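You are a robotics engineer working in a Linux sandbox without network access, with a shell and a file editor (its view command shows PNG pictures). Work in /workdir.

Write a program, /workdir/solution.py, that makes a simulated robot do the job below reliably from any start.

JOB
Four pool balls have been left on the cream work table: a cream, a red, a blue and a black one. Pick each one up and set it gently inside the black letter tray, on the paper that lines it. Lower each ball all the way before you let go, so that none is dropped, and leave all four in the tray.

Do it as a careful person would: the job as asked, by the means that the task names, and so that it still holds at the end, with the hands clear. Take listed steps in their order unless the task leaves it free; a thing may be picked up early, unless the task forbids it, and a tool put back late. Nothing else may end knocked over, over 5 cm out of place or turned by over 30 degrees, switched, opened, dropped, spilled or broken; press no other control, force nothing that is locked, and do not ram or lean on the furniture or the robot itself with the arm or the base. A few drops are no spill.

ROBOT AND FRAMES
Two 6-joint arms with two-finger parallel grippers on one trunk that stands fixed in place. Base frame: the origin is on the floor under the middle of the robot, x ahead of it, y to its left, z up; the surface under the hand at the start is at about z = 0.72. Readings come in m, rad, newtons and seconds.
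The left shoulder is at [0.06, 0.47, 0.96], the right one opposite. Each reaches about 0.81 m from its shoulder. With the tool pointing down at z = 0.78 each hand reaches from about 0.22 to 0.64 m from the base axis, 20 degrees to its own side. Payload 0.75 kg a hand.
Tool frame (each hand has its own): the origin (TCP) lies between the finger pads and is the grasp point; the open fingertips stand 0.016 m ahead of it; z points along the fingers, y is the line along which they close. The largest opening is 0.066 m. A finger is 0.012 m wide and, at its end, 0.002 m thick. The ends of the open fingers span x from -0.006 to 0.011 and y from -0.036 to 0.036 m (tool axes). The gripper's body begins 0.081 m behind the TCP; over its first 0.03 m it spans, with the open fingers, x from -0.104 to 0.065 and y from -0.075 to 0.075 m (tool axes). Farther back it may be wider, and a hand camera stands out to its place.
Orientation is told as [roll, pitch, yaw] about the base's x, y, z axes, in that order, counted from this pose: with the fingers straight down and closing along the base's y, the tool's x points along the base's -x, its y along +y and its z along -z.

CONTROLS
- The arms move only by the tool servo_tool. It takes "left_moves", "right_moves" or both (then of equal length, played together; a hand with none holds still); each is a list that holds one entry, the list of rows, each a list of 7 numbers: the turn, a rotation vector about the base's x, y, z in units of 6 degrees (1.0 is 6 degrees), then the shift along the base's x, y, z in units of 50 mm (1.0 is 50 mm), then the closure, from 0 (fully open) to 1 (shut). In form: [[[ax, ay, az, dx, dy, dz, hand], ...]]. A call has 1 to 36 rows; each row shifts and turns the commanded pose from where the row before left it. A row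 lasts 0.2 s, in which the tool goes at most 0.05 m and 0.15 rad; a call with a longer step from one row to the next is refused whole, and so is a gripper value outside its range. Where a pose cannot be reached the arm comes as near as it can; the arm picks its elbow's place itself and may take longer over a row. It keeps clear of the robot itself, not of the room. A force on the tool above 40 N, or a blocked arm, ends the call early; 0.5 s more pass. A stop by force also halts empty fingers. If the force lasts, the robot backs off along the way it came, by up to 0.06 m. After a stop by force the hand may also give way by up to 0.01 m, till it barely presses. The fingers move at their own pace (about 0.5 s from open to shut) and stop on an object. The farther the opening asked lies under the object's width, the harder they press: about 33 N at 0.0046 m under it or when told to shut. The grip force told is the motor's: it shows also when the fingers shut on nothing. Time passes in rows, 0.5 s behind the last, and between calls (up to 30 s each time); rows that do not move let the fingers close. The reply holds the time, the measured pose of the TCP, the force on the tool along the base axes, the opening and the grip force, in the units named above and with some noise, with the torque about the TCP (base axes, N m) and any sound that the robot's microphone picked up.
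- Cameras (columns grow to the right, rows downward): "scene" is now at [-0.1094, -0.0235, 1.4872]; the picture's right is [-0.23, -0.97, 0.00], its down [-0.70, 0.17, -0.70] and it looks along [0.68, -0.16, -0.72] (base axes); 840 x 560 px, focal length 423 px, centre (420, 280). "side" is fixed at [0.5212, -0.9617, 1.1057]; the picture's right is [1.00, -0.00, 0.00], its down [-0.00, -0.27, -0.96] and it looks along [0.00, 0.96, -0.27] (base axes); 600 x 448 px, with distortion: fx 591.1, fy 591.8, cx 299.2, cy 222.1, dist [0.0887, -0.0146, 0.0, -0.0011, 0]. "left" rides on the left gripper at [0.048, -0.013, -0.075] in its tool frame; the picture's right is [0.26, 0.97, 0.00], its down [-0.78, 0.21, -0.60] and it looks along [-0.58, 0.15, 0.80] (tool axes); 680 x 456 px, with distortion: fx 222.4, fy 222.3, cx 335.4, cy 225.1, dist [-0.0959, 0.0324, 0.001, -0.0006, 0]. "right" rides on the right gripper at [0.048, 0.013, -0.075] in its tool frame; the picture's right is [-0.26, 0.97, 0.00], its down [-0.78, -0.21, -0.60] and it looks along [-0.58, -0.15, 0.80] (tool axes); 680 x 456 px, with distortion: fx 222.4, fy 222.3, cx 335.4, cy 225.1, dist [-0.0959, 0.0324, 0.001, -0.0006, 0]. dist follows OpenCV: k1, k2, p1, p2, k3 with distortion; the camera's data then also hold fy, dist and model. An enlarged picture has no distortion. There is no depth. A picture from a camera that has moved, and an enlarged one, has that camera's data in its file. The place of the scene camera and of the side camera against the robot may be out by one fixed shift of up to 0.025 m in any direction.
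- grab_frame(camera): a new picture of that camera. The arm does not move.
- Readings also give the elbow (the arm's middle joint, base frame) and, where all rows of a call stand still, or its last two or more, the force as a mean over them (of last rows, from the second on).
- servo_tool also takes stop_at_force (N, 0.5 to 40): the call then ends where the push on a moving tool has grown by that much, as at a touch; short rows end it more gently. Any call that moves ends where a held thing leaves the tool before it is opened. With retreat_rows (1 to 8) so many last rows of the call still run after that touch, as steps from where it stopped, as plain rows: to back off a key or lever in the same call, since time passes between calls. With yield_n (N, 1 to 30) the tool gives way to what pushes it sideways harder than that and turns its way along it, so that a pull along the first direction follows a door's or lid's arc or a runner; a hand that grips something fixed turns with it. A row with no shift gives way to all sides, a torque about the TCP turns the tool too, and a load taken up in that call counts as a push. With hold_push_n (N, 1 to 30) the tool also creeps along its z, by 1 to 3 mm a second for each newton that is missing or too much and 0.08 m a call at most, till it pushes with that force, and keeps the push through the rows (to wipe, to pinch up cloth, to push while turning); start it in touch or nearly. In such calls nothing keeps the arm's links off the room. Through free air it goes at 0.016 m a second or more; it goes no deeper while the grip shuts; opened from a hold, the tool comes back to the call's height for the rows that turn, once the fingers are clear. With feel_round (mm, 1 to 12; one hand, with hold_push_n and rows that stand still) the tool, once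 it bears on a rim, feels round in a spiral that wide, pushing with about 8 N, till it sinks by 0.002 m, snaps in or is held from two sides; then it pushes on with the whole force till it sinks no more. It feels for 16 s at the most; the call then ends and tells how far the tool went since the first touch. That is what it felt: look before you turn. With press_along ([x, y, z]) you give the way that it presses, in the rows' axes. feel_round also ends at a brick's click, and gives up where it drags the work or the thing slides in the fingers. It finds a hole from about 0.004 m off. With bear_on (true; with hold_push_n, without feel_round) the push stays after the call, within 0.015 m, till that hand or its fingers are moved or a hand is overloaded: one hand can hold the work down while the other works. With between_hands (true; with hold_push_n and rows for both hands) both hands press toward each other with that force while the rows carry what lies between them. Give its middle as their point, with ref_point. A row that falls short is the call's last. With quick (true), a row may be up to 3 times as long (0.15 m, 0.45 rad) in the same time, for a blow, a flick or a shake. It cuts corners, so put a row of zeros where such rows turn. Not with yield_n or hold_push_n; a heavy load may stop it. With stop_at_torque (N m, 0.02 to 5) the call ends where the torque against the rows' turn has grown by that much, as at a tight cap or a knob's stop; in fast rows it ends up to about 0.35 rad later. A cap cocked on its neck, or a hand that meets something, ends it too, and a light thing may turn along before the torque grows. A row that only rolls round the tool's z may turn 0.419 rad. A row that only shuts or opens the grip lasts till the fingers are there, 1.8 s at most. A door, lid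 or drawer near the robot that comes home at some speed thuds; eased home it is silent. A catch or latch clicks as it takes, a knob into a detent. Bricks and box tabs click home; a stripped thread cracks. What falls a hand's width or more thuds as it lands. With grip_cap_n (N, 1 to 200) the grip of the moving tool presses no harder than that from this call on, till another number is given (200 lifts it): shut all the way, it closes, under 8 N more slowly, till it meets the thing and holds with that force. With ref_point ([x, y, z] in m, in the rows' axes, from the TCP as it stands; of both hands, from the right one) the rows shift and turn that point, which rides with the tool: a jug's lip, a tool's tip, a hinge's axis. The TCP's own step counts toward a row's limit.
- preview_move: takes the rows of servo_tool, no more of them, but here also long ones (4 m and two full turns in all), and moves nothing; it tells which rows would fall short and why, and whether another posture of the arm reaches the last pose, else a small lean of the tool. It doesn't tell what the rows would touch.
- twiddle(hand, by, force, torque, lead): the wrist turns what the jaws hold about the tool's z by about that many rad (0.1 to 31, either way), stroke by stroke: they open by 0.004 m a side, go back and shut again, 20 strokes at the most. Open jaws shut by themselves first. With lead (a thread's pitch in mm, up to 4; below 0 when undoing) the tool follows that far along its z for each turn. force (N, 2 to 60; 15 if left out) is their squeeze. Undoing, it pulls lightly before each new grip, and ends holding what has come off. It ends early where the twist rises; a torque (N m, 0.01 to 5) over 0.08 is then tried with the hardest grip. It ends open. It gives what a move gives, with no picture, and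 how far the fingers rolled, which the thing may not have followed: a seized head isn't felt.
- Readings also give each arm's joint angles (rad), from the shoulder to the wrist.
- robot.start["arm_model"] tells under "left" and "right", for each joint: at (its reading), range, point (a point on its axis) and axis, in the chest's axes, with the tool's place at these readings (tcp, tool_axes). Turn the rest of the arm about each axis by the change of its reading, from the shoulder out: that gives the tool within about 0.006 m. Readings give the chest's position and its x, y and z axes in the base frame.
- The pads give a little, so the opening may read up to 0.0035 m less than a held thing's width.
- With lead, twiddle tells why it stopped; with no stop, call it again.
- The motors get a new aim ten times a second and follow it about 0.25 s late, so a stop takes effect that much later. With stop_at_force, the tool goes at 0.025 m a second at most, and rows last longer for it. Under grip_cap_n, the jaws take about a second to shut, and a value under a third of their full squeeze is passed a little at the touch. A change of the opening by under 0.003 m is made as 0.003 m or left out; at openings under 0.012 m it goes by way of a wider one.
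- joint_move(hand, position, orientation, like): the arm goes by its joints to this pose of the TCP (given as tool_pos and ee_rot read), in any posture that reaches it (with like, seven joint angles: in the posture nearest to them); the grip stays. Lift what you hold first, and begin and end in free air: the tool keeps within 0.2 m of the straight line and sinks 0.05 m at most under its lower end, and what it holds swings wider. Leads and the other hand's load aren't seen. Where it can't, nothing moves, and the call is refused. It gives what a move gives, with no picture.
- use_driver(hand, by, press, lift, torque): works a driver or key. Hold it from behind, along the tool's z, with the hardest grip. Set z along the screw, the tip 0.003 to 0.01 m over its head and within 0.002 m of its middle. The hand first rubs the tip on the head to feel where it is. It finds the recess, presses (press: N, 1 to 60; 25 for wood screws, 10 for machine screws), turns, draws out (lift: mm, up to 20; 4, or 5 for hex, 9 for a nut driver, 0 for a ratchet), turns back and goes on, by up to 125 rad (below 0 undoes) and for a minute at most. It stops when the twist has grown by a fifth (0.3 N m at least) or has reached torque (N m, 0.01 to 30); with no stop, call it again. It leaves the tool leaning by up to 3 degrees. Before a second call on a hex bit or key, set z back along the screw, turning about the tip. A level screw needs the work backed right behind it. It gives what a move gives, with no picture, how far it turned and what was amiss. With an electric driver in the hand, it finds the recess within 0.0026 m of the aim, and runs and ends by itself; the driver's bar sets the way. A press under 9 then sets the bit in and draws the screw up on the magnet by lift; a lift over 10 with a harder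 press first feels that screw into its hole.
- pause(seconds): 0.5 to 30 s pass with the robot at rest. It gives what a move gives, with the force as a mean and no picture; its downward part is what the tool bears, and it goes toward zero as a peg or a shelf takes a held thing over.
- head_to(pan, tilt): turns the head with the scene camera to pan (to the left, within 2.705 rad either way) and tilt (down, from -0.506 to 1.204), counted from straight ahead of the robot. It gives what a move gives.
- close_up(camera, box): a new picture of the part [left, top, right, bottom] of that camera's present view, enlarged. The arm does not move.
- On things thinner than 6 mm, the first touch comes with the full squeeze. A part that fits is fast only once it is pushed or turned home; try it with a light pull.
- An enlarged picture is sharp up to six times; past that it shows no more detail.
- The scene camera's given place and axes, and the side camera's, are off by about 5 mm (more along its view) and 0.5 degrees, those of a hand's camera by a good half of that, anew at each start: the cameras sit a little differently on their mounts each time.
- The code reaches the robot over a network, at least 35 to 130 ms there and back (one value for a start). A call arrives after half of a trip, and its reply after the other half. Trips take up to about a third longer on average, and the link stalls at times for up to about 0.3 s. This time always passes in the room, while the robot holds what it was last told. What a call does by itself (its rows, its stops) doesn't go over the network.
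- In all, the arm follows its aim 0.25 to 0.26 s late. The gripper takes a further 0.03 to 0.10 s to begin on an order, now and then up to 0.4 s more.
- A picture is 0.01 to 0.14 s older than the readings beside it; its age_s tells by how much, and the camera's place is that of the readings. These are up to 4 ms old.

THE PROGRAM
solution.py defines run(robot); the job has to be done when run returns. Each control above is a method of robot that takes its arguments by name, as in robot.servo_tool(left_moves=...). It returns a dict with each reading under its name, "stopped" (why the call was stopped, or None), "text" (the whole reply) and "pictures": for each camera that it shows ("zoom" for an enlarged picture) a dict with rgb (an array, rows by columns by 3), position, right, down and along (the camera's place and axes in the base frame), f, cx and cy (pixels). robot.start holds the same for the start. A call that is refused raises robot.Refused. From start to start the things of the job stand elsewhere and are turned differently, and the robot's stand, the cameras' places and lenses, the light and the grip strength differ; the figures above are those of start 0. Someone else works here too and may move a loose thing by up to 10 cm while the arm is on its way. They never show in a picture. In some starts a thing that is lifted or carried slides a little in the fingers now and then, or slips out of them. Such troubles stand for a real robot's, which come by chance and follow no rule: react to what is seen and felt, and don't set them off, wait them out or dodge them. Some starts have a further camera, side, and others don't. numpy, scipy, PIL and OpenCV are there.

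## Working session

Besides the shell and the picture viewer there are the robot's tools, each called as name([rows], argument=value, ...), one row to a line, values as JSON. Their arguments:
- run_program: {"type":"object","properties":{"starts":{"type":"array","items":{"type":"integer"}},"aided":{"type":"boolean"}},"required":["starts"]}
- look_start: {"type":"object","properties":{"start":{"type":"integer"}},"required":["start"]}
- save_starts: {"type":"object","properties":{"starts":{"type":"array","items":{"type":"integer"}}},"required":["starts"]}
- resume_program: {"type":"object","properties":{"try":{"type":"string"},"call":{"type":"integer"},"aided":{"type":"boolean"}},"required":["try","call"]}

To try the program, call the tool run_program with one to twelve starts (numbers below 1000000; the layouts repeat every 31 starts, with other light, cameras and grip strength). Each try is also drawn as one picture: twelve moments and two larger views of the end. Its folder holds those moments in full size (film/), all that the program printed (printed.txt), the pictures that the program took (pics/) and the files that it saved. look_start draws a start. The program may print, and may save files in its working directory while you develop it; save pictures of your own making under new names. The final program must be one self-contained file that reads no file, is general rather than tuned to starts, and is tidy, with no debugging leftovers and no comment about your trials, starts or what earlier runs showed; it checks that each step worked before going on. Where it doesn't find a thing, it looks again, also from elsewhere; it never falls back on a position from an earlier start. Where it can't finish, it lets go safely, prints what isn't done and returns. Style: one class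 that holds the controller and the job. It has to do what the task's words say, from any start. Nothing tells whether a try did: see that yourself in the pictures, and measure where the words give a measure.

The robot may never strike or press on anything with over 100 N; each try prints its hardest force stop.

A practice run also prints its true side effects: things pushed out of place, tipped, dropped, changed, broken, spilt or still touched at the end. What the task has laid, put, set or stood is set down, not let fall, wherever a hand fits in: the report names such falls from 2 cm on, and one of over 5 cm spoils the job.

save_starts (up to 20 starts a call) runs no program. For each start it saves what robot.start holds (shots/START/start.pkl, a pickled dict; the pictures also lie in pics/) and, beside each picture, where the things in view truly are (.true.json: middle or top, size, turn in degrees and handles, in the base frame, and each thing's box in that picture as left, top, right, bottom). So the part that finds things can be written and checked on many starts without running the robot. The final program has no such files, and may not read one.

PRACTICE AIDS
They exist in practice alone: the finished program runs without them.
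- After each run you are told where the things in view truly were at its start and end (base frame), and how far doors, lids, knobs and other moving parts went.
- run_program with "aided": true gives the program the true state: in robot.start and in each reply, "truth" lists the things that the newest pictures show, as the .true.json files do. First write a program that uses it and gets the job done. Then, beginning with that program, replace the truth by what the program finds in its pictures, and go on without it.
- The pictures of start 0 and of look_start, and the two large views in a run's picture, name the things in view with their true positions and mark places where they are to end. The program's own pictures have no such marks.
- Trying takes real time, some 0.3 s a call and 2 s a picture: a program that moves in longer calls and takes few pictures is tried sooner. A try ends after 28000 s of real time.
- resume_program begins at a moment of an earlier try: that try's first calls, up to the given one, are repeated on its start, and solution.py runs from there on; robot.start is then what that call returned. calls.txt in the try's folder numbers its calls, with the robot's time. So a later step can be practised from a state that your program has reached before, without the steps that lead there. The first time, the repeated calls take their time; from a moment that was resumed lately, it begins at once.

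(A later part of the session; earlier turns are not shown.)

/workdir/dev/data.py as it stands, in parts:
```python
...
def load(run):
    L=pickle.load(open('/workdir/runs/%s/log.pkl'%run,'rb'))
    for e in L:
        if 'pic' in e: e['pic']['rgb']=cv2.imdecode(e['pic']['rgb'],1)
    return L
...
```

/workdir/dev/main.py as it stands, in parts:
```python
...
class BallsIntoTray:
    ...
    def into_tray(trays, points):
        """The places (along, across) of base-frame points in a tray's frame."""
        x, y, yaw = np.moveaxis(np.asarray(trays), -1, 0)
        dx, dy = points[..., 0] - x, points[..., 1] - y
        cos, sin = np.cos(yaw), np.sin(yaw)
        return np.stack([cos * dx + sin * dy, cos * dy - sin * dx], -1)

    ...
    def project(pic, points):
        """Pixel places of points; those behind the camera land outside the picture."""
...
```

run_program(starts=[20,21,22,23,24,25,26,27,28,29,30])

```text
start 20: the program ran to its end; ended at 273 s after 249 calls; force stops 0; side effects: none; picture: runs/014_start20/film.png
truly, at the start (base frame, m): cue ball middle [0.327, 0.343, 0.749], turned -93.0 degrees; letter tray middle [0.357, 0.059, 0.752], turned -175.0 degrees; pool ball middle [0.502, 0.306, 0.749], turned -56.0 degrees; pool ball middle [0.374, -0.212, 0.749], turned -105.0 degrees; pool ball middle [0.59, -0.214, 0.749], turned 47.0 degrees; loose sheet middle [0.357, 0.059, 0.724], its own corners [[0.451, 0.208, 0.724], [0.236, 0.188, 0.724], [0.263, -0.09, 0.724], [0.478, -0.07, 0.724]], 100% lying open
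truly, at the end (base frame, m): cue ball middle [0.391, 0.106, 0.753], turned -113.0 degrees; letter tray middle [0.357, 0.059, 0.752], turned -175.0 degrees; pool ball middle [0.302, 0.142, 0.753], turned -118.0 degrees; pool ball middle [0.422, -0.012, 0.753], turned -111.0 degrees; pool ball middle [0.316, -0.031, 0.753], turned 82.0 degrees
truly, parts that move: ring lever turns from 0 (shut) to 40 (open) degrees: -0 at the start, -0 to -0 on the way, -0 at the end; binder ring half turns from 0 (shut) to 20 (open) degrees: -0 at the start, -0 to -0 on the way, -0 at the end; binder ring half turns from 0 (shut) to 20 (open) degrees: -0 at the start, -0 to -0 on the way, -0 at the end; binder front cover turns from 97 (shut) to 0 (open) degrees: 0 at the start, 0 to 0 on the way, 0 at the end
All four balls lie on the paper.

start 21: the program ran to its end; ended at 258 s after 248 calls; force stops 0; side effects: none; picture: runs/014_start21/film.png
truly, at the start (base frame, m): cue ball middle [0.361, 0.292, 0.749], turned -100.0 degrees; letter tray middle [0.486, -0.027, 0.752], turned 27.0 degrees; pool ball middle [0.548, 0.324, 0.749], turned -67.0 degrees; pool ball middle [0.392, -0.297, 0.749], turned 100.0 degrees; pool ball middle [0.538, -0.304, 0.749], turned 133.0 degrees; loose sheet middle [0.486, -0.027, 0.724], its own corners [[0.453, -0.2, 0.724], [0.646, -0.102, 0.724], [0.519, 0.146, 0.724], [0.326, 0.048, 0.724]], 100% lying open
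truly, at the end (base frame, m): cue ball middle [0.504, 0.035, 0.753], turned -117.0 degrees; letter tray middle [0.486, -0.027, 0.752], turned 27.0 degrees; pool ball middle [0.402, 0.033, 0.753], turned -103.0 degrees; pool ball middle [0.538, -0.083, 0.753], turned 112.0 degrees; pool ball middle [0.439, -0.07, 0.753], turned 161.0 degrees
truly, parts that move: binder back cover turns from 97 (shut) to 0 (open) degrees: 0 at the start, 0 to 0 on the way, 0 at the end; ring lever turns from 0 (shut) to 40 (open) degrees: -0 at the start, -0 to -0 on the way, -0 at the end; binder ring half turns from 0 (shut) to 20 (open) degrees: -0 at the start, -0 to -0 on the way, -0 at the end; binder ring half turns from 0 (shut) to 20 (open) degrees: -0 at the start, -0 to -0 on the way, -0 at the end; binder front cover turns from 97 (shut) to 0 (open) degrees: 0 at the start, 0 to 0 on the way, 0 at the end
All four balls lie on the paper.

start 22: the program ran to its end; ended at 247 s after 239 calls; force stops 0; side effects: none; picture: runs/014_start22/film.png
truly, at the start (base frame, m): cue ball middle [0.39, 0.218, 0.749], turned -134.0 degrees; letter tray middle [0.481, -0.096, 0.752], turned -115.0 degrees; pool ball middle [0.547, 0.204, 0.749], turned -97.0 degrees; pool ball middle [0.393, -0.335, 0.749], turned 97.0 degrees; pool ball middle [0.559, -0.395, 0.749], turned 115.0 degrees; loose sheet middle [0.481, -0.096, 0.724], its own corners [[0.399, 0.06, 0.724], [0.309, -0.136, 0.724], [0.563, -0.252, 0.724], [0.653, -0.056, 0.724]], 100% lying open
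truly, at the end (base frame, m): cue ball middle [0.466, -0.054, 0.753], turned -138.0 degrees; letter tray middle [0.481, -0.096, 0.752], turned -115.0 degrees; pool ball middle [0.406, -0.011, 0.753], turned -92.0 degrees; pool ball middle [0.506, -0.161, 0.753], turned 105.0 degrees; pool ball middle [0.379, -0.123, 0.753], turned 156.0 degrees
truly, parts that move: ring lever turns from 0 (shut) to 40 (open) degrees: -0 at the start, -0 to -0 on the way, -0 at the end; binder back cover turns from 97 (shut) to 0 (open) degrees: 0 at the start, 0 to 0 on the way, 0 at the end; binder front cover turns from 97 (shut) to 0 (open) degrees: 0 at the start, 0 to 0 on the way, 0 at the end; binder ring half turns from 0 (shut) to 20 (open) degrees: -0 at the start, -0 to -0 on the way, -0 at the end; binder ring half turns from 0 (shut) to 20 (open) degrees: -0 at the start, -0 to -0 on the way, -0 at the end
All four balls lie on the paper.

start 23: the program ran to its end; ended at 266 s after 242 calls; force stops 0; side effects: none; picture: runs/014_start23/film.png
truly, at the start (base frame, m): cue ball middle [0.362, 0.21, 0.749], turned 6.0 degrees; letter tray middle [0.408, -0.053, 0.752], turned 99.0 degrees; pool ball middle [0.589, 0.166, 0.749], turned -64.0 degrees; pool ball middle [0.432, -0.324, 0.749], turned -122.0 degrees; pool ball middle [0.59, -0.324, 0.749], turned 81.0 degrees; loose sheet middle [0.408, -0.053, 0.724], its own corners [[0.563, -0.138, 0.724], [0.529, 0.076, 0.724], [0.253, 0.032, 0.724], [0.287, -0.182, 0.724]], 100% lying open
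truly, at the end (base frame, m): cue ball middle [0.422, 0.01, 0.753], turned -25.0 degrees; letter tray middle [0.408, -0.053, 0.752], turned 99.0 degrees; pool ball middle [0.318, -0.002, 0.753], turned -85.0 degrees; pool ball middle [0.442, -0.094, 0.753], turned -89.0 degrees; pool ball middle [0.325, -0.11, 0.753], turned 119.0 degrees
truly, parts that move: ring lever turns from 0 (shut) to 40 (open) degrees: -0 at the start, -0 to -0 on the way, -0 at the end; binder back cover turns from 97 (shut) to 0 (open) degrees: 0 at the start, 0 to 0 on the way, 0 at the end; binder ring half turns from 0 (shut) to 20 (open) degrees: -0 at the start, -0 to -0 on the way, -0 at the end; binder ring half turns from 0 (shut) to 20 (open) degrees: -0 at the start, -0 to -0 on the way, -0 at the end; binder front cover turns from 97 (shut) to 0 (open) degrees: 0 at the start, 0 to 0 on the way, 0 at the end
All four balls lie on the paper.

start 24: the program ran to its end; ended at 244 s after 240 calls; force stops 0; side effects: none; picture: runs/014_start24/film.png
truly, at the start (base frame, m): cue ball middle [0.328, 0.174, 0.749], turned 135.0 degrees; letter tray middle [0.484, -0.071, 0.752], turned 72.0 degrees; pool ball middle [0.54, 0.242, 0.749], turned -153.0 degrees; pool ball middle [0.414, -0.3, 0.749], turned -153.0 degrees; pool ball middle [0.57, -0.311, 0.749], turned 179.0 degrees; loose sheet middle [0.484, -0.071, 0.724], its own corners [[0.582, -0.217, 0.724], [0.65, -0.013, 0.724], [0.386, 0.076, 0.724], [0.318, -0.129, 0.724]], 100% lying open
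truly, at the end (base frame, m): cue ball middle [0.47, -0.055, 0.753], turned 131.0 degrees; letter tray middle [0.484, -0.071, 0.752], turned 72.0 degrees; pool ball middle [0.397, 0.011, 0.753], turned -141.0 degrees; pool ball middle [0.523, -0.132, 0.753], turned -142.0 degrees; pool ball middle [0.393, -0.103, 0.753], turned -171.0 degrees
truly, parts that move: ring lever turns from 0 (shut) to 40 (open) degrees: -0 at the start, -0 to -0 on the way, -0 at the end; binder ring half turns from 0 (shut) to 20 (open) degrees: -0 at the start, -0 to -0 on the way, -0 at the end; binder back cover turns from 97 (shut) to 0 (open) degrees: 0 at the start, 0 to 0 on the way, 0 at the end; binder ring half turns from 0 (shut) to 20 (open) degrees: -0 at the start, -0 to -0 on the way, -0 at the end; binder front cover turns from 97 (shut) to 0 (open) degrees: 0 at the start, 0 to 0 on the way, 0 at the end; binder ring half turns from 0 (shut) to 20 (open) degrees: -0 at the start, -0 to -0 on the way, -0 at the end
All four balls lie on the paper.

start 25: the program ran to its end; ended at 268 s after 269 calls; force stops 0; side effects: none; picture: runs/014_start25/film.png
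truly, at the start (base frame, m): cue ball middle [0.284, 0.206, 0.749], turned -123.0 degrees; letter tray middle [0.476, -0.053, 0.752], turned -82.0 degrees; pool ball middle [0.454, 0.222, 0.749], turned -177.0 degrees; pool ball middle [0.438, -0.362, 0.749], turned 53.0 degrees; pool ball middle [0.588, -0.332, 0.749], turned -29.0 degrees; loose sheet middle [0.476, -0.053, 0.724], its own corners [[0.323, 0.035, 0.724], [0.353, -0.179, 0.724], [0.629, -0.141, 0.724], [0.599, 0.073, 0.724]], 100% lying open
truly, at the end (base frame, m): cue ball middle [0.479, 0.007, 0.753], turned -151.0 degrees; letter tray middle [0.476, -0.053, 0.752], turned -82.0 degrees; pool ball middle [0.37, -0.014, 0.753], turned 129.0 degrees; pool ball middle [0.496, -0.099, 0.753], turned 108.0 degrees; pool ball middle [0.396, -0.115, 0.753], turned -37.0 degrees
truly, parts that move: ring lever turns from 0 (shut) to 40 (open) degrees: -0 at the start, -0 to -0 on the way, -0 at the end; binder back cover turns from 97 (shut) to 0 (open) degrees: 0 at the start, 0 to 0 on the way, 0 at the end; binder ring half turns from 0 (shut) to 20 (open) degrees: -0 at the start, -0 to -0 on the way, -0 at the end; binder ring half turns from 0 (shut) to 20 (open) degrees: -0 at the start, -0 to -0 on the way, -0 at the end; binder front cover turns from 97 (shut) to 0 (open) degrees: 0 at the start, 0 to 0 on the way, 0 at the end
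All four balls lie on the paper.

start 26: the program ran to its end; ended at 274 s after 259 calls; force stops 0; side effects: none; picture: runs/014_start26/film.png
truly, at the start (base frame, m): cue ball middle [0.518, 0.318, 0.749], turned -98.0 degrees; letter tray middle [0.388, -0.005, 0.752], turned -86.0 degrees; pool ball middle [0.671, 0.319, 0.749], turned 115.0 degrees; pool ball middle [0.344, -0.237, 0.749], turned -14.0 degrees; pool ball middle [0.555, -0.286, 0.749], turned -150.0 degrees; loose sheet middle [0.388, -0.005, 0.724], its own corners [[0.242, 0.093, 0.724], [0.256, -0.122, 0.724], [0.534, -0.104, 0.724], [0.52, 0.112, 0.724]], 100% lying open
truly, at the end (base frame, m): cue ball middle [0.429, 0.042, 0.753], turned -130.0 degrees; letter tray middle [0.388, -0.005, 0.752], turned -86.0 degrees; pool ball middle [0.307, 0.05, 0.753], turned 57.0 degrees; pool ball middle [0.408, -0.064, 0.753], turned 28.0 degrees; pool ball middle [0.303, -0.059, 0.753], turned -110.0 degrees
truly, parts that move: ring lever turns from 0 (shut) to 40 (open) degrees: -0 at the start, -0 to -0 on the way, -0 at the end; binder ring half turns from 0 (shut) to 20 (open) degrees: -0 at the start, -0 to -0 on the way, -0 at the end; binder ring half turns from 0 (shut) to 20 (open) degrees: -0 at the start, -0 to -0 on the way, -0 at the end; binder front cover turns from 97 (shut) to 0 (open) degrees: 0 at the start, 0 to 0 on the way, 0 at the end; binder back cover turns from 97 (shut) to 0 (open) degrees: 0 at the start, 0 to 0 on the way, 0 at the end
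All four balls lie on the paper.

start 27: the program ran to its end; ended at 260 s after 248 calls; force stops 0; side effects: none; picture: runs/014_start27/film.png
truly, at the start (base frame, m): cue ball middle [0.597, 0.308, 0.749], turned -87.0 degrees; letter tray middle [0.548, 0.022, 0.752], turned 100.0 degrees; pool ball middle [0.689, 0.305, 0.749], turned 132.0 degrees; pool ball middle [0.443, -0.265, 0.749], turned 80.0 degrees; pool ball middle [0.66, -0.317, 0.749], turned -79.0 degrees; loose sheet middle [0.548, 0.022, 0.724], its own corners [[0.704, -0.061, 0.724], [0.667, 0.152, 0.724], [0.392, 0.105, 0.724], [0.429, -0.108, 0.724]], 100% lying open
truly, at the end (base frame, m): cue ball middle [0.545, 0.085, 0.753], turned -149.0 degrees; letter tray middle [0.548, 0.022, 0.752], turned 100.0 degrees; pool ball middle [0.44, 0.07, 0.753], turned 59.0 degrees; pool ball middle [0.54, -0.023, 0.753], turned 77.0 degrees; pool ball middle [0.455, -0.046, 0.753], turned -87.0 degrees
truly, parts that move: ring lever turns from 0 (shut) to 40 (open) degrees: -0 at the start, -0 to -0 on the way, -0 at the end; binder back cover turns from 97 (shut) to 0 (open) degrees: 0 at the start, 0 to 0 on the way, 0 at the end; binder ring half turns from 0 (shut) to 20 (open) degrees: -0 at the start, -0 to -0 on the way, -0 at the end; binder front cover turns from 97 (shut) to 0 (open) degrees: 0 at the start, 0 to 0 on the way, 0 at the end; binder ring half turns from 0 (shut) to 20 (open) degrees: -0 at the start, -0 to -0 on the way, -0 at the end
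All four balls lie on the paper.

start 28: the program ran to its end; ended at 273 s after 268 calls; force stops 0; side effects: none; picture: runs/014_start28/film.png
truly, at the start (base frame, m): cue ball middle [0.494, 0.18, 0.749], turned 15.0 degrees; letter tray middle [0.403, -0.071, 0.752], turned 3.0 degrees; pool ball middle [0.618, 0.169, 0.749], turned 8.0 degrees; pool ball middle [0.514, -0.326, 0.749], turned 64.0 degrees; pool ball middle [0.593, -0.425, 0.749], turned 173.0 degrees; loose sheet middle [0.403, -0.071, 0.724], its own corners [[0.304, -0.217, 0.724], [0.519, -0.204, 0.724], [0.502, 0.075, 0.724], [0.287, 0.062, 0.724]], 100% lying open
truly, at the end (base frame, m): cue ball middle [0.442, 0.019, 0.753], turned -10.0 degrees; letter tray middle [0.403, -0.071, 0.752], turned 3.0 degrees; pool ball middle [0.34, 0.004, 0.753], turned 20.0 degrees; pool ball middle [0.45, -0.097, 0.753], turned 90.0 degrees; pool ball middle [0.365, -0.164, 0.753], turned -147.0 degrees
truly, parts that move: ring lever turns from 0 (shut) to 40 (open) degrees: -0 at the start, -0 to -0 on the way, -0 at the end; binder ring half turns from 0 (shut) to 20 (open) degrees: -0 at the start, -0 to -0 on the way, -0 at the end; binder ring half turns from 0 (shut) to 20 (open) degrees: -0 at the start, -0 to -0 on the way, -0 at the end; binder ring half turns from 0 (shut) to 20 (open) degrees: -0 at the start, -0 to -0 on the way, -0 at the end; binder front cover turns from 97 (shut) to 0 (open) degrees: 0 at the start, 0 to 0 on the way, 0 at the end; binder back cover turns from 97 (shut) to 0 (open) degrees: 0 at the start, 0 to 0 on the way, 0 at the end
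All four balls lie on the paper.

start 29: the program ran to its end; ended at 266 s after 242 calls; force stops 0; side effects: none; picture: runs/014_start29/film.png
truly, at the start (base frame, m): cue ball middle [0.412, 0.245, 0.749], turned -113.0 degrees; letter tray middle [0.501, -0.044, 0.752], turned 10.0 degrees; pool ball middle [0.551, 0.276, 0.749], turned -124.0 degrees; pool ball middle [0.484, -0.293, 0.749], turned 29.0 degrees; pool ball middle [0.667, -0.303, 0.749], turned 82.0 degrees; loose sheet middle [0.501, -0.044, 0.724], its own corners [[0.418, -0.2, 0.724], [0.631, -0.163, 0.724], [0.584, 0.112, 0.724], [0.371, 0.075, 0.724]], 100% lying open
truly, at the end (base frame, m): cue ball middle [0.525, 0.033, 0.753], turned -124.0 degrees; letter tray middle [0.501, -0.044, 0.752], turned 10.0 degrees; pool ball middle [0.427, 0.035, 0.753], turned -93.0 degrees; pool ball middle [0.556, -0.116, 0.753], turned -9.0 degrees; pool ball middle [0.457, -0.133, 0.753], turned 100.0 degrees
truly, parts that move: ring lever turns from 0 (shut) to 40 (open) degrees: -0 at the start, -0 to -0 on the way, -0 at the end; binder back cover turns from 97 (shut) to 0 (open) degrees: 0 at the start, 0 to 0 on the way, 0 at the end; binder ring half turns from 0 (shut) to 20 (open) degrees: -0 at the start, -0 to -0 on the way, -0 at the end; binder ring half turns from 0 (shut) to 20 (open) degrees: -0 at the start, -0 to -0 on the way, -0 at the end; binder front cover turns from 97 (shut) to 0 (open) degrees: 0 at the start, 0 to 0 on the way, 0 at the end; binder ring half turns from 0 (shut) to 20 (open) degrees: -0 at the start, -0 to -0 on the way, -0 at the end
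All four balls lie on the paper.

start 30: the program ran to its end; ended at 249 s after 248 calls; force stops 0; side effects: none; picture: runs/014_start30/film.png
truly, at the start (base frame, m): cue ball middle [0.324, 0.272, 0.749], turned 33.0 degrees; letter tray middle [0.436, 0.002, 0.752], turned 4.0 degrees; pool ball middle [0.541, 0.313, 0.749], turned -171.0 degrees; pool ball middle [0.453, -0.244, 0.749], turned 1.0 degrees; pool ball middle [0.609, -0.305, 0.749], turned -44.0 degrees; loose sheet middle [0.436, 0.002, 0.724], its own corners [[0.337, -0.144, 0.724], [0.553, -0.13, 0.724], [0.535, 0.148, 0.724], [0.319, 0.134, 0.724]], 100% lying open
truly, at the end (base frame, m): cue ball middle [0.473, 0.079, 0.753], turned 27.0 degrees; letter tray middle [0.436, 0.002, 0.752], turned 4.0 degrees; pool ball middle [0.369, 0.075, 0.753], turned -165.0 degrees; pool ball middle [0.395, -0.091, 0.753], turned -11.0 degrees; pool ball middle [0.501, -0.069, 0.753], turned -30.0 degrees
truly, parts that move: ring lever turns from 0 (shut) to 40 (open) degrees: -0 at the start, -0 to -0 on the way, -0 at the end; binder back cover turns from 97 (shut) to 0 (open) degrees: 0 at the start, 0 to 0 on the way, 0 at the end; binder ring half turns from 0 (shut) to 20 (open) degrees: -0 at the start, -0 to -0 on the way, -0 at the end; binder ring half turns from 0 (shut) to 20 (open) degrees: -0 at the start, -0 to -0 on the way, -0 at the end; binder front cover turns from 97 (shut) to 0 (open) degrees: 0 at the start, 0 to 0 on the way, 0 at the end; binder ring half turns from 0 (shut) to 20 (open) degrees: -0 at the start, -0 to -0 on the way, -0 at the end
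All four balls lie on the paper.
```

```bash
cd /workdir && python3 - <<'P'
import cv2,glob,numpy as np,json,sys
sys.path.insert(0,'dev'); from main import BallsIntoTray as B
E={20:((.357,.059,-175),[(.391,.106),(.302,.142),(.422,-.012),(.316,-.031)]),21:((.486,-.027,27),[(.504,.035),(.402,.033),(.538,-.083),(.439,-.07)]),
22:((.481,-.096,-115),[(.466,-.054),(.406,-.011),(.506,-.161),(.379,-.123)]),23:((.408,-.053,99),[(.422,.01),(.318,-.002),(.442,-.094),(.325,-.11)]),
24:((.484,-.071,72),[(.47,-.055),(.397,.011),(.523,-.132),(.393,-.103)]),25:((.476,-.053,-82),[(.479,.007),(.37,-.014),(.496,-.099),(.396,-.115)]),
26:((.388,-.005,-86),[(.429,.042),(.307,.05),(.408,-.064),(.303,-.059)]),27:((.548,.022,100),[(.545,.085),(.44,.07),(.54,-.023),(.455,-.046)]),
28:((.403,-.071,3),[(.442,.019),(.34,.004),(.45,-.097),(.365,-.164)]),29:((.501,-.044,10),[(.525,.033),(.427,.035),(.556,-.116),(.457,-.133)]),
30:((.436,.002,4),[(.473,.079),(.369,.075),(.395,-.091),(.501,-.069)])}
ims=[]
for s,(t,b) in E.items():
    l=B.into_tray(np.array([t[0],t[1],np.radians(t[2]+90)]),np.array(b)); print(s,'mm inside paper edge',np.round(1000*([.1397,.108]-np.abs(l)).min(1)))
    f=sorted(glob.glob('runs/014_start%d/pics/*_zoom.png'%s))[-1]; p=json.load(open(f[:-3]+'json')); im=cv2.imread(f)
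    c=B.project(p,np.array([t[0],t[1],.74])).astype(int); crop=im[max(c[1]-105,0):c[1]+105,c[0]-125:c[0]+125]
    ims.append(cv2.putText(cv2.resize(crop,(375,315)),str(s),(5,25),0,0.8,(0,0,255),2))
ims.append(ims[0]*0)
cv2.imwrite('/tmp/m.png',np.vstack([np.hstack(ims[i:i+4]) for i in (0,4,8)]))
P
cat runs/014_*/printed.txt | sort | uniq -c
```

```text
20 mm inside paper edge [70. 52. 49. 54.]
21 mm inside paper edge [64. 48. 66. 47.]
22 mm inside paper edge [76. 36. 60. 40.]
23 mm inside paper edge [48. 44. 62. 49.]
24 mm inside paper edge [97. 32. 62. 49.]
25 mm inside paper edge [49. 40. 60. 52.]
26 mm inside paper edge [64. 47. 48. 51.]
27 mm inside paper edge [45. 42. 65. 36.]
28 mm inside paper edge [52. 49. 62. 49.]
29 mm inside paper edge [68. 49. 59. 49.]
30 mm inside paper edge [65. 46. 50. 48.]
     11 All four balls lie on the paper.
```

View /tmp/m.png

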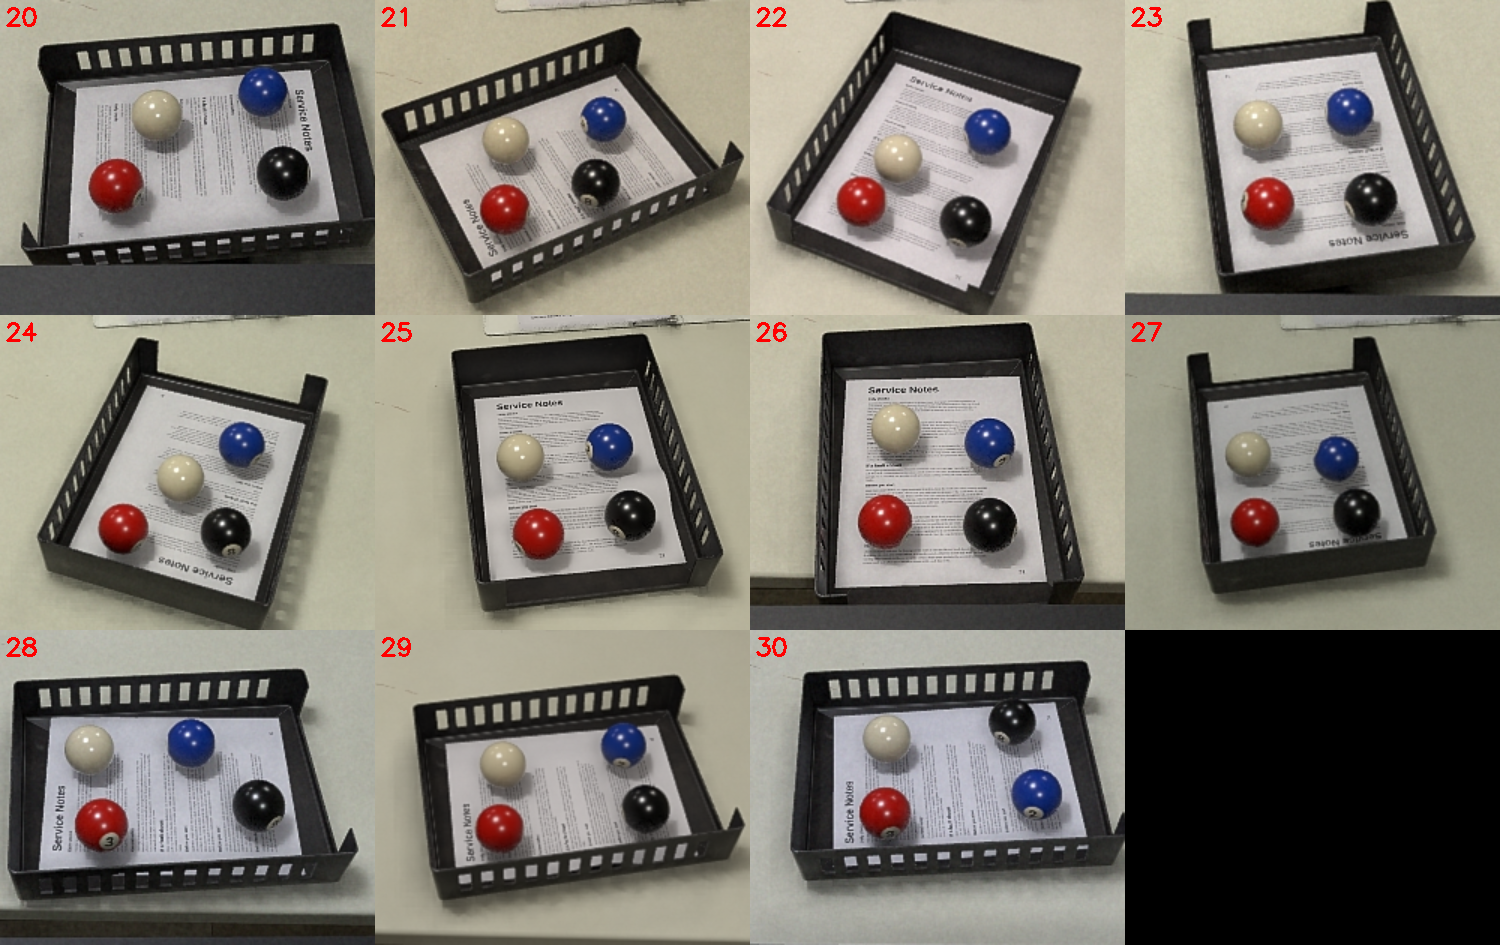

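run_program(starts=[992,995,996,1006,1007,1008,1009,1012,1014,1019,994,1002])

```text
start 992: the program ran to its end; ended at 268 s after 263 calls; force stops 0; side effects: none; picture: runs/015_start992/film.png
truly, at the start (base frame, m): cue ball middle [0.398, 0.187, 0.749], turned 40.0 degrees; letter tray middle [0.561, -0.071, 0.752], turned 114.0 degrees; pool ball middle [0.533, 0.178, 0.749], turned -88.0 degrees; pool ball middle [0.417, -0.314, 0.749], turned 84.0 degrees; pool ball middle [0.572, -0.388, 0.749], turned 147.0 degrees; loose sheet middle [0.561, -0.071, 0.724], its own corners [[0.732, -0.113, 0.724], [0.645, 0.084, 0.724], [0.39, -0.029, 0.724], [0.477, -0.226, 0.724]], 100% lying open
truly, at the end (base frame, m): cue ball middle [0.533, -0.015, 0.753], turned 16.0 degrees; letter tray middle [0.561, -0.071, 0.752], turned 114.0 degrees; pool ball middle [0.452, -0.05, 0.753], turned -120.0 degrees; pool ball middle [0.588, -0.108, 0.753], turned 88.0 degrees; pool ball middle [0.497, -0.154, 0.753], turned 164.0 degrees
truly, parts that move: ring lever turns from 0 (shut) to 40 (open) degrees: -0 at the start, -0 to -0 on the way, -0 at the end; binder back cover turns from 97 (shut) to 0 (open) degrees: 0 at the start, 0 to 0 on the way, 0 at the end; binder ring half turns from 0 (shut) to 20 (open) degrees: -0 at the start, -0 to -0 on the way, -0 at the end; binder ring half turns from 0 (shut) to 20 (open) degrees: -0 at the start, -0 to -0 on the way, -0 at the end; binder front cover turns from 97 (shut) to 0 (open) degrees: 0 at the start, 0 to 0 on the way, 0 at the end
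All four balls lie on the paper.

start 995: the program ran to its end; ended at 259 s after 253 calls; force stops 0; side effects: none; picture: runs/015_start995/film.png
truly, at the start (base frame, m): cue ball middle [0.527, 0.213, 0.749], turned 88.0 degrees; letter tray middle [0.595, -0.066, 0.752], turned 75.0 degrees; pool ball middle [0.707, 0.185, 0.749], turned 145.0 degrees; pool ball middle [0.594, -0.294, 0.749], turned 162.0 degrees; pool ball middle [0.712, -0.342, 0.749], turned -168.0 degrees; loose sheet middle [0.595, -0.066, 0.724], its own corners [[0.702, -0.207, 0.724], [0.758, 0.002, 0.724], [0.488, 0.075, 0.724], [0.432, -0.134, 0.724]], 100% lying open
truly, at the end (base frame, m): cue ball middle [0.552, -0.046, 0.753], turned 54.0 degrees; letter tray middle [0.595, -0.066, 0.752], turned 75.0 degrees; pool ball middle [0.506, 0.015, 0.753], turned 156.0 degrees; pool ball middle [0.594, -0.126, 0.753], turned -146.0 degrees; pool ball middle [0.492, -0.089, 0.753], turned -109.0 degrees
truly, parts that move: ring lever turns from 0 (shut) to 40 (open) degrees: -0 at the start, -0 to -0 on the way, -0 at the end; binder back cover turns from 97 (shut) to 0 (open) degrees: 0 at the start, 0 to 0 on the way, 0 at the end; binder ring half turns from 0 (shut) to 20 (open) degrees: -0 at the start, -0 to -0 on the way, -0 at the end; binder ring half turns from 0 (shut) to 20 (open) degrees: -0 at the start, -0 to -0 on the way, -0 at the end; binder front cover turns from 97 (shut) to 0 (open) degrees: 0 at the start, 0 to 0 on the way, 0 at the end; binder ring half turns from 0 (shut) to 20 (open) degrees: -0 at the start, -0 to -0 on the way, -0 at the end
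All four balls lie on the paper.

start 996: the program ran to its end; ended at 261 s after 255 calls; force stops 0; side effects: none; picture: runs/015_start996/film.png
truly, at the start (base frame, m): cue ball middle [0.409, 0.146, 0.749], turned -162.0 degrees; letter tray middle [0.541, -0.073, 0.752], turned 102.0 degrees; pool ball middle [0.656, 0.143, 0.749], turned 159.0 degrees; pool ball middle [0.336, -0.388, 0.749], turned 73.0 degrees; pool ball middle [0.494, -0.438, 0.749], turned -177.0 degrees; loose sheet middle [0.541, -0.073, 0.724], its own corners [[0.7, -0.15, 0.724], [0.655, 0.061, 0.724], [0.382, 0.004, 0.724], [0.427, -0.207, 0.724]], 100% lying open; ring lever middle [0.753, -0.258, 0.731], turned to -0.0 degrees (shut 0.0, open 40.0)
truly, at the end (base frame, m): cue ball middle [0.505, -0.083, 0.753], turned -164.0 degrees; letter tray middle [0.541, -0.073, 0.752], turned 102.0 degrees; pool ball middle [0.435, -0.033, 0.753], turned 117.0 degrees; pool ball middle [0.59, -0.1, 0.753], turned 86.0 degrees; pool ball middle [0.47, -0.16, 0.753], turned -83.0 degrees
truly, parts that move: ring lever turns from 0 (shut) to 40 (open) degrees: -0 at the start, -0 to -0 on the way, -0 at the end; binder back cover turns from 97 (shut) to 0 (open) degrees: 0 at the start, 0 to 0 on the way, 0 at the end; binder ring half turns from 0 (shut) to 20 (open) degrees: -0 at the start, -0 to -0 on the way, -0 at the end; binder ring half turns from 0 (shut) to 20 (open) degrees: -0 at the start, -0 to -0 on the way, -0 at the end; binder front cover turns from 97 (shut) to 0 (open) degrees: 0 at the start, 0 to 0 on the way, 0 at the end; binder ring half turns from 0 (shut) to 20 (open) degrees: -0 at the start, -0 to -0 on the way, -0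 at the end
All four balls lie on the paper.

start 1006: the program ran to its end; ended at 276 s after 251 calls; force stops 0; side effects: none; picture: runs/015_start1006/film.png
truly, at the start (base frame, m): cue ball middle [0.516, 0.263, 0.749], turned -95.0 degrees; letter tray middle [0.478, -0.012, 0.752], turned 80.0 degrees; pool ball middle [0.6, 0.253, 0.749], turned 117.0 degrees; pool ball middle [0.502, -0.271, 0.749], turned -64.0 degrees; pool ball middle [0.731, -0.308, 0.749], turned 154.0 degrees; loose sheet middle [0.478, -0.012, 0.724], its own corners [[0.597, -0.142, 0.724], [0.634, 0.071, 0.724], [0.359, 0.118, 0.724], [0.322, -0.095, 0.724]], 100% lying open
truly, at the end (base frame, m): cue ball middle [0.487, 0.034, 0.753], turned -148.0 degrees; letter tray middle [0.478, -0.012, 0.752], turned 80.0 degrees; pool ball middle [0.399, 0.05, 0.753], turned 87.0 degrees; pool ball middle [0.475, -0.068, 0.753], turned -11.0 degrees; pool ball middle [0.377, -0.06, 0.753], turned -149.0 degrees
truly, parts that move: ring lever turns from 0 (shut) to 40 (open) degrees: -0 at the start, -0 to -0 on the way, -0 at the end; binder front cover turns from 97 (shut) to 0 (open) degrees: 0 at the start, 0 to 0 on the way, 0 at the end; binder ring half turns from 0 (shut) to 20 (open) degrees: -0 at the start, -0 to -0 on the way, -0 at the end; binder ring half turns from 0 (shut) to 20 (open) degrees: -0 at the start, -0 to -0 on the way, -0 at the end
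All four balls lie on the paper.

start 1007: the program ran to its end; ended at 252 s after 259 calls; force stops 0; side effects: none; picture: runs/015_start1007/film.png
truly, at the start (base frame, m): cue ball middle [0.446, 0.141, 0.749], turned 102.0 degrees; letter tray middle [0.536, -0.045, 0.752], turned 87.0 degrees; pool ball middle [0.687, 0.16, 0.749], turned 44.0 degrees; pool ball middle [0.38, -0.236, 0.749], turned 91.0 degrees; pool ball middle [0.482, -0.419, 0.749], turned 155.0 degrees; loose sheet middle [0.536, -0.045, 0.724], its own corners [[0.67, -0.16, 0.724], [0.681, 0.055, 0.724], [0.402, 0.07, 0.724], [0.391, -0.146, 0.724]], 100% lying open
truly, at the end (base frame, m): cue ball middle [0.508, -0.009, 0.753], turned 124.0 degrees; letter tray middle [0.536, -0.045, 0.752], turned 87.0 degrees; pool ball middle [0.425, 0.006, 0.753], turned 69.0 degrees; pool ball middle [0.443, -0.105, 0.753], turned 118.0 degrees; pool ball middle [0.542, -0.111, 0.753], turned -125.0 degrees
truly, parts that move: ring lever turns from 0 (shut) to 40 (open) degrees: -0 at the start, -0 to -0 on the way, -0 at the end; binder back cover turns from 97 (shut) to 0 (open) degrees: 0 at the start, 0 to 0 on the way, 0 at the end; binder ring half turns from 0 (shut) to 20 (open) degrees: -0 at the start, -0 to -0 on the way, -0 at the end; binder ring half turns from 0 (shut) to 20 (open) degrees: -0 at the start, -0 to -0 on the way, -0 at the end; binder ring half turns from 0 (shut) to 20 (open) degrees: -0 at the start, -0 to -0 on the way, -0 at the end
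All four balls lie on the paper.

start 1008: the program ran to its end; ended at 260 s after 251 calls; force stops 0; side effects: none; picture: runs/015_start1008/film.png
truly, at the start (base frame, m): cue ball middle [0.307, 0.289, 0.749], turned 20.0 degrees; letter tray middle [0.446, 0.034, 0.752], turned 62.0 degrees; pool ball middle [0.542, 0.364, 0.749], turned 155.0 degrees; pool ball middle [0.496, -0.211, 0.749], turned -98.0 degrees; pool ball middle [0.675, -0.215, 0.749], turned 173.0 degrees; loose sheet middle [0.446, 0.034, 0.724], its own corners [[0.519, -0.127, 0.724], [0.62, 0.065, 0.724], [0.373, 0.194, 0.724], [0.272, 0.003, 0.724]], 100% lying open
truly, at the end (base frame, m): cue ball middle [0.475, 0.054, 0.753], turned 14.0 degrees; letter tray middle [0.446, 0.034, 0.752], turned 62.0 degrees; pool ball middle [0.381, 0.101, 0.753], turned 119.0 degrees; pool ball middle [0.482, -0.054, 0.753], turned -84.0 degrees; pool ball middle [0.373, 0.002, 0.753], turned -156.0 degrees
truly, parts that move: ring lever turns from 0 (shut) to 40 (open) degrees: -0 at the start, -0 to -0 on the way, -0 at the end; binder ring half turns from 0 (shut) to 20 (open) degrees: -0 at the start, -0 to -0 on the way, -0 at the end; binder ring half turns from 0 (shut) to 20 (open) degrees: -0 at the start, -0 to -0 on the way, -0 at the end; binder front cover turns from 97 (shut) to 0 (open) degrees: 0 at the start, 0 to 0 on the way, 0 at the end; binder back cover turns from 97 (shut) to 0 (open) degrees: 0 at the start, 0 to 0 on the way, 0 at the end
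All four balls lie on the paper.

start 1009: the program ran to its end; ended at 271 s after 248 calls; force stops 0; side effects: none; picture: runs/015_start1009/film.png
truly, at the start (base frame, m): cue ball middle [0.482, 0.317, 0.749], turned -131.0 degrees; letter tray middle [0.416, 0.079, 0.752], turned 81.0 degrees; pool ball middle [0.708, 0.216, 0.749], turned -148.0 degrees; pool ball middle [0.441, -0.279, 0.749], turned 37.0 degrees; pool ball middle [0.672, -0.296, 0.749], turned 124.0 degrees; loose sheet middle [0.416, 0.079, 0.724], its own corners [[0.537, -0.049, 0.724], [0.57, 0.164, 0.724], [0.295, 0.207, 0.724], [0.262, -0.006, 0.724]], 100% lying open
truly, at the end (base frame, m): cue ball middle [0.451, 0.121, 0.753], turned -173.0 degrees; letter tray middle [0.416, 0.079, 0.752], turned 81.0 degrees; pool ball middle [0.334, 0.136, 0.753], turned -153.0 degrees; pool ball middle [0.419, 0.017, 0.753], turned 94.0 degrees; pool ball middle [0.313, 0.035, 0.753], turned -169.0 degrees
truly, parts that move: ring lever turns from 0 (shut) to 40 (open) degrees: -0 at the start, -0 to -0 on the way, -0 at the end; binder front cover turns from 97 (shut) to 0 (open) degrees: 0 at the start, 0 to 0 on the way, 0 at the end; binder ring half turns from 0 (shut) to 20 (open) degrees: -0 at the start, -0 to -0 on the way, -0 at the end; binder ring half turns from 0 (shut) to 20 (open) degrees: -0 at the start, -0 to -0 on the way, -0 at the end; binder back cover turns from 97 (shut) to 0 (open) degrees: 0 at the start, 0 to 0 on the way, 0 at the end
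All four balls lie on the paper.

start 1012: the program ran to its end; ended at 250 s after 250 calls; force stops 0; side effects: none; picture: runs/015_start1012/film.png
truly, at the start (base frame, m): cue ball middle [0.327, 0.343, 0.749], turned -93.0 degrees; letter tray middle [0.357, 0.059, 0.752], turned -175.0 degrees; pool ball middle [0.502, 0.306, 0.749], turned -56.0 degrees; pool ball middle [0.374, -0.212, 0.749], turned -105.0 degrees; pool ball middle [0.59, -0.214, 0.749], turned 47.0 degrees; loose sheet middle [0.357, 0.059, 0.724], its own corners [[0.451, 0.208, 0.724], [0.236, 0.188, 0.724], [0.263, -0.09, 0.724], [0.478, -0.07, 0.724]], 100% lying open
truly, at the end (base frame, m): cue ball middle [0.399, 0.073, 0.753], turned -119.0 degrees; letter tray middle [0.357, 0.059, 0.752], turned -175.0 degrees; pool ball middle [0.316, 0.134, 0.753], turned -126.0 degrees; pool ball middle [0.403, -0.026, 0.753], turned -82.0 degrees; pool ball middle [0.301, -0.026, 0.753], turned 43.0 degrees
truly, parts that move: ring lever turns from 0 (shut) to 40 (open) degrees: -0 at the start, -0 to -0 on the way, -0 at the end; binder ring half turns from 0 (shut) to 20 (open) degrees: -0 at the start, -0 to -0 on the way, -0 at the end; binder ring half turns from 0 (shut) to 20 (open) degrees: -0 at the start, -0 to -0 on the way, -0 at the end; binder front cover turns from 97 (shut) to 0 (open) degrees: 0 at the start, 0 to 0 on the way, 0 at the end
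All four balls lie on the paper.

start 1014: the program ran to its end; ended at 281 s after 264 calls; force stops 0; side effects: none; picture: runs/015_start1014/film.png
truly, at the start (base frame, m): cue ball middle [0.39, 0.218, 0.749], turned -134.0 degrees; letter tray middle [0.481, -0.096, 0.752], turned -115.0 degrees; pool ball middle [0.547, 0.204, 0.749], turned -97.0 degrees; pool ball middle [0.393, -0.335, 0.749], turned 97.0 degrees; pool ball middle [0.559, -0.395, 0.749], turned 115.0 degrees; loose sheet middle [0.481, -0.096, 0.724], its own corners [[0.399, 0.06, 0.724], [0.309, -0.136, 0.724], [0.563, -0.252, 0.724], [0.653, -0.056, 0.724]], 100% lying open
truly, at the end (base frame, m): cue ball middle [0.462, -0.055, 0.753], turned -148.0 degrees; letter tray middle [0.481, -0.096, 0.752], turned -115.0 degrees; pool ball middle [0.401, -0.009, 0.753], turned -93.0 degrees; pool ball middle [0.517, -0.167, 0.753], turned 110.0 degrees; pool ball middle [0.411, -0.144, 0.753], turned 170.0 degrees
truly, parts that move: ring lever turns from 0 (shut) to 40 (open) degrees: -0 at the start, -0 to -0 on the way, -0 at the end; binder back cover turns from 97 (shut) to 0 (open) degrees: 0 at the start, 0 to 0 on the way, 0 at the end; binder front cover turns from 97 (shut) to 0 (open) degrees: 0 at the start, 0 to 0 on the way, 0 at the end; binder ring half turns from 0 (shut) to 20 (open) degrees: -0 at the start, -0 to -0 on the way, -0 at the end; binder ring half turns from 0 (shut) to 20 (open) degrees: -0 at the start, -0 to -0 on the way, -0 at the end
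All four balls lie on the paper.

start 1019: the program ran to its end; ended at 262 s after 255 calls; force stops 0; side effects: none; picture: runs/015_start1019/film.png
truly, at the start (base frame, m): cue ball middle [0.597, 0.308, 0.749], turned -87.0 degrees; letter tray middle [0.548, 0.022, 0.752], turned 100.0 degrees; pool ball middle [0.689, 0.305, 0.749], turned 132.0 degrees; pool ball middle [0.443, -0.265, 0.749], turned 80.0 degrees; pool ball middle [0.66, -0.317, 0.749], turned -79.0 degrees; loose sheet middle [0.548, 0.022, 0.724], its own corners [[0.704, -0.061, 0.724], [0.667, 0.152, 0.724], [0.392, 0.105, 0.724], [0.429, -0.108, 0.724]], 100% lying open
truly, at the end (base frame, m): cue ball middle [0.556, 0.08, 0.753], turned -151.0 degrees; letter tray middle [0.548, 0.022, 0.752], turned 100.0 degrees; pool ball middle [0.448, 0.061, 0.753], turned 69.0 degrees; pool ball middle [0.523, -0.016, 0.753], turned 92.0 degrees; pool ball middle [0.451, -0.042, 0.753], turned -84.0 degrees
truly, parts that move: ring lever turns from 0 (shut) to 40 (open) degrees: -0 at the start, -0 to -0 on the way, -0 at the end; binder back cover turns from 97 (shut) to 0 (open) degrees: 0 at the start, 0 to 0 on the way, 0 at the end; binder front cover turns from 97 (shut) to 0 (open) degrees: 0 at the start, 0 to 0 on the way, 0 at the end; binder ring half turns from 0 (shut) to 20 (open) degrees: -0 at the start, -0 to -0 on the way, -0 at the end; binder ring half turns from 0 (shut) to 20 (open) degrees: -0 at the start, -0 to -0 on the way, -0 at the end
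All four balls lie on the paper.

start 994: the program ran to its end; ended at 252 s after 246 calls; force stops 0; side effects: none; picture: runs/015_start994/film.png
truly, at the start (base frame, m): cue ball middle [0.265, 0.278, 0.749], turned -152.0 degrees; letter tray middle [0.514, -0.016, 0.752], turned -17.0 degrees; pool ball middle [0.485, 0.267, 0.749], turned -140.0 degrees; pool ball middle [0.368, -0.274, 0.749], turned -102.0 degrees; pool ball middle [0.576, -0.276, 0.749], turned -38.0 degrees; loose sheet middle [0.514, -0.016, 0.724], its own corners [[0.369, -0.117, 0.724], [0.575, -0.182, 0.724], [0.659, 0.085, 0.724], [0.453, 0.149, 0.724]], 100% lying open
truly, at the end (base frame, m): cue ball middle [0.484, 0.092, 0.753], turned -172.0 degrees; letter tray middle [0.514, -0.016, 0.752], turned -17.0 degrees; pool ball middle [0.523, 0.005, 0.753], turned -157.0 degrees; pool ball middle [0.523, -0.114, 0.753], turned -87.0 degrees; pool ball middle [0.427, -0.082, 0.753], turned -92.0 degrees
truly, parts that move: ring lever turns from 0 (shut) to 40 (open) degrees: -0 at the start, -0 to -0 on the way, -0 at the end; binder back cover turns from 97 (shut) to 0 (open) degrees: 0 at the start, 0 to 0 on the way, 0 at the end; binder ring half turns from 0 (shut) to 20 (open) degrees: -0 at the start, -0 to -0 on the way, -0 at the end; binder ring half turns from 0 (shut) to 20 (open) degrees: -0 at the start, -0 to -0 on the way, -0 at the end; binder ring half turns from 0 (shut) to 20 (open) degrees: -0 at the start, -0 to -0 on the way, -0 at the end; binder front cover turns from 97 (shut) to 0 (open) degrees: 0 at the start, 0 to 0 on the way, 0 at the end
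All four balls lie on the paper.

start 1002: the program ran to its end; ended at 260 s after 264 calls; force stops 0; side effects: none; picture: runs/015_start1002/film.png
truly, at the start (base frame, m): cue ball middle [0.402, 0.343, 0.749], turned 131.0 degrees; letter tray middle [0.43, 0.052, 0.752], turned 88.0 degrees; pool ball middle [0.456, 0.255, 0.749], turned -180.0 degrees; pool ball middle [0.397, -0.206, 0.749], turned 38.0 degrees; pool ball middle [0.566, -0.252, 0.749], turned -54.0 degrees; loose sheet middle [0.43, 0.052, 0.724], its own corners [[0.566, -0.06, 0.724], [0.572, 0.156, 0.724], [0.294, 0.164, 0.724], [0.288, -0.052, 0.724]], 100% lying open
truly, at the end (base frame, m): cue ball middle [0.455, 0.1, 0.753], turned 98.0 degrees; letter tray middle [0.43, 0.052, 0.752], turned 88.0 degrees; pool ball middle [0.34, 0.103, 0.753], turned -174.0 degrees; pool ball middle [0.438, -0.011, 0.753], turned 90.0 degrees; pool ball middle [0.34, -0.006, 0.753], turned -18.0 degrees
truly, parts that move: binder back cover turns from 97 (shut) to 0 (open) degrees: 0 at the start, 0 to 0 on the way, 0 at the end; ring lever turns from 0 (shut) to 40 (open) degrees: -0 at the start, -0 to -0 on the way, -0 at the end; binder ring half turns from 0 (shut) to 20 (open) degrees: -0 at the start, -0 to -0 on the way, -0 at the end; binder ring half turns from 0 (shut) to 20 (open) degrees: -0 at the start, -0 to -0 on the way, -0 at the end; binder front cover turns from 97 (shut) to 0 (open) degrees: 0 at the start, 0 to 0 on the way, 0 at the end
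All four balls lie on the paper.
```

```bash
cd /workdir && ls -la solution.py && wc -l solution.py && ls -d runs/015* && ls runs/015_start992 runs/015_start992/film 2>/dev/null | head -50; ls runs/015_start992/pics | tail -8; for d in runs/015_start*; do echo "== $d"; tail -n 3 $d/printed.txt; done
```

```text
-rw-r--r-- 1 agent agent 45777 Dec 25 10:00 solution.py
868 solution.py
runs/015_start1002
runs/015_start1006
runs/015_start1007
runs/015_start1008
runs/015_start1009
runs/015_start1012
runs/015_start1014
runs/015_start1019
runs/015_start992
runs/015_start994
runs/015_start995
runs/015_start996
runs/015_start992:
calls.txt
film
film.png
pics
printed.txt
solution.py

runs/015_start992/film:
00_0s.png
01_23s.png
02_40s.png
03_58s.png
04_78s.png
05_94s.png
06_118s.png
07_141s.png
08_166s.png
09_198s.png
10_232s.png
11_268s.png
264_left.json
264_left.png
266_zoom.json
266_zoom.png
267_left.json
267_left.png
296_zoom.json
296_zoom.png
== runs/015_start1002
All four balls lie on the paper.
== runs/015_start1006
All four balls lie on the paper.
== runs/015_start1007
All four balls lie on the paper.
== runs/015_start1008
All four balls lie on the paper.
== runs/015_start1009
All four balls lie on the paper.
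== runs/015_start1012
All four balls lie on the paper.
== runs/015_start1014
All four balls lie on the paper.
== runs/015_start1019
All four balls lie on the paper.
== runs/015_start992
All four balls lie on the paper.
== runs/015_start994
All four balls lie on the paper.
== runs/015_start995
All four balls lie on the paper.
== runs/015_start996
All four balls lie on the paper.
```

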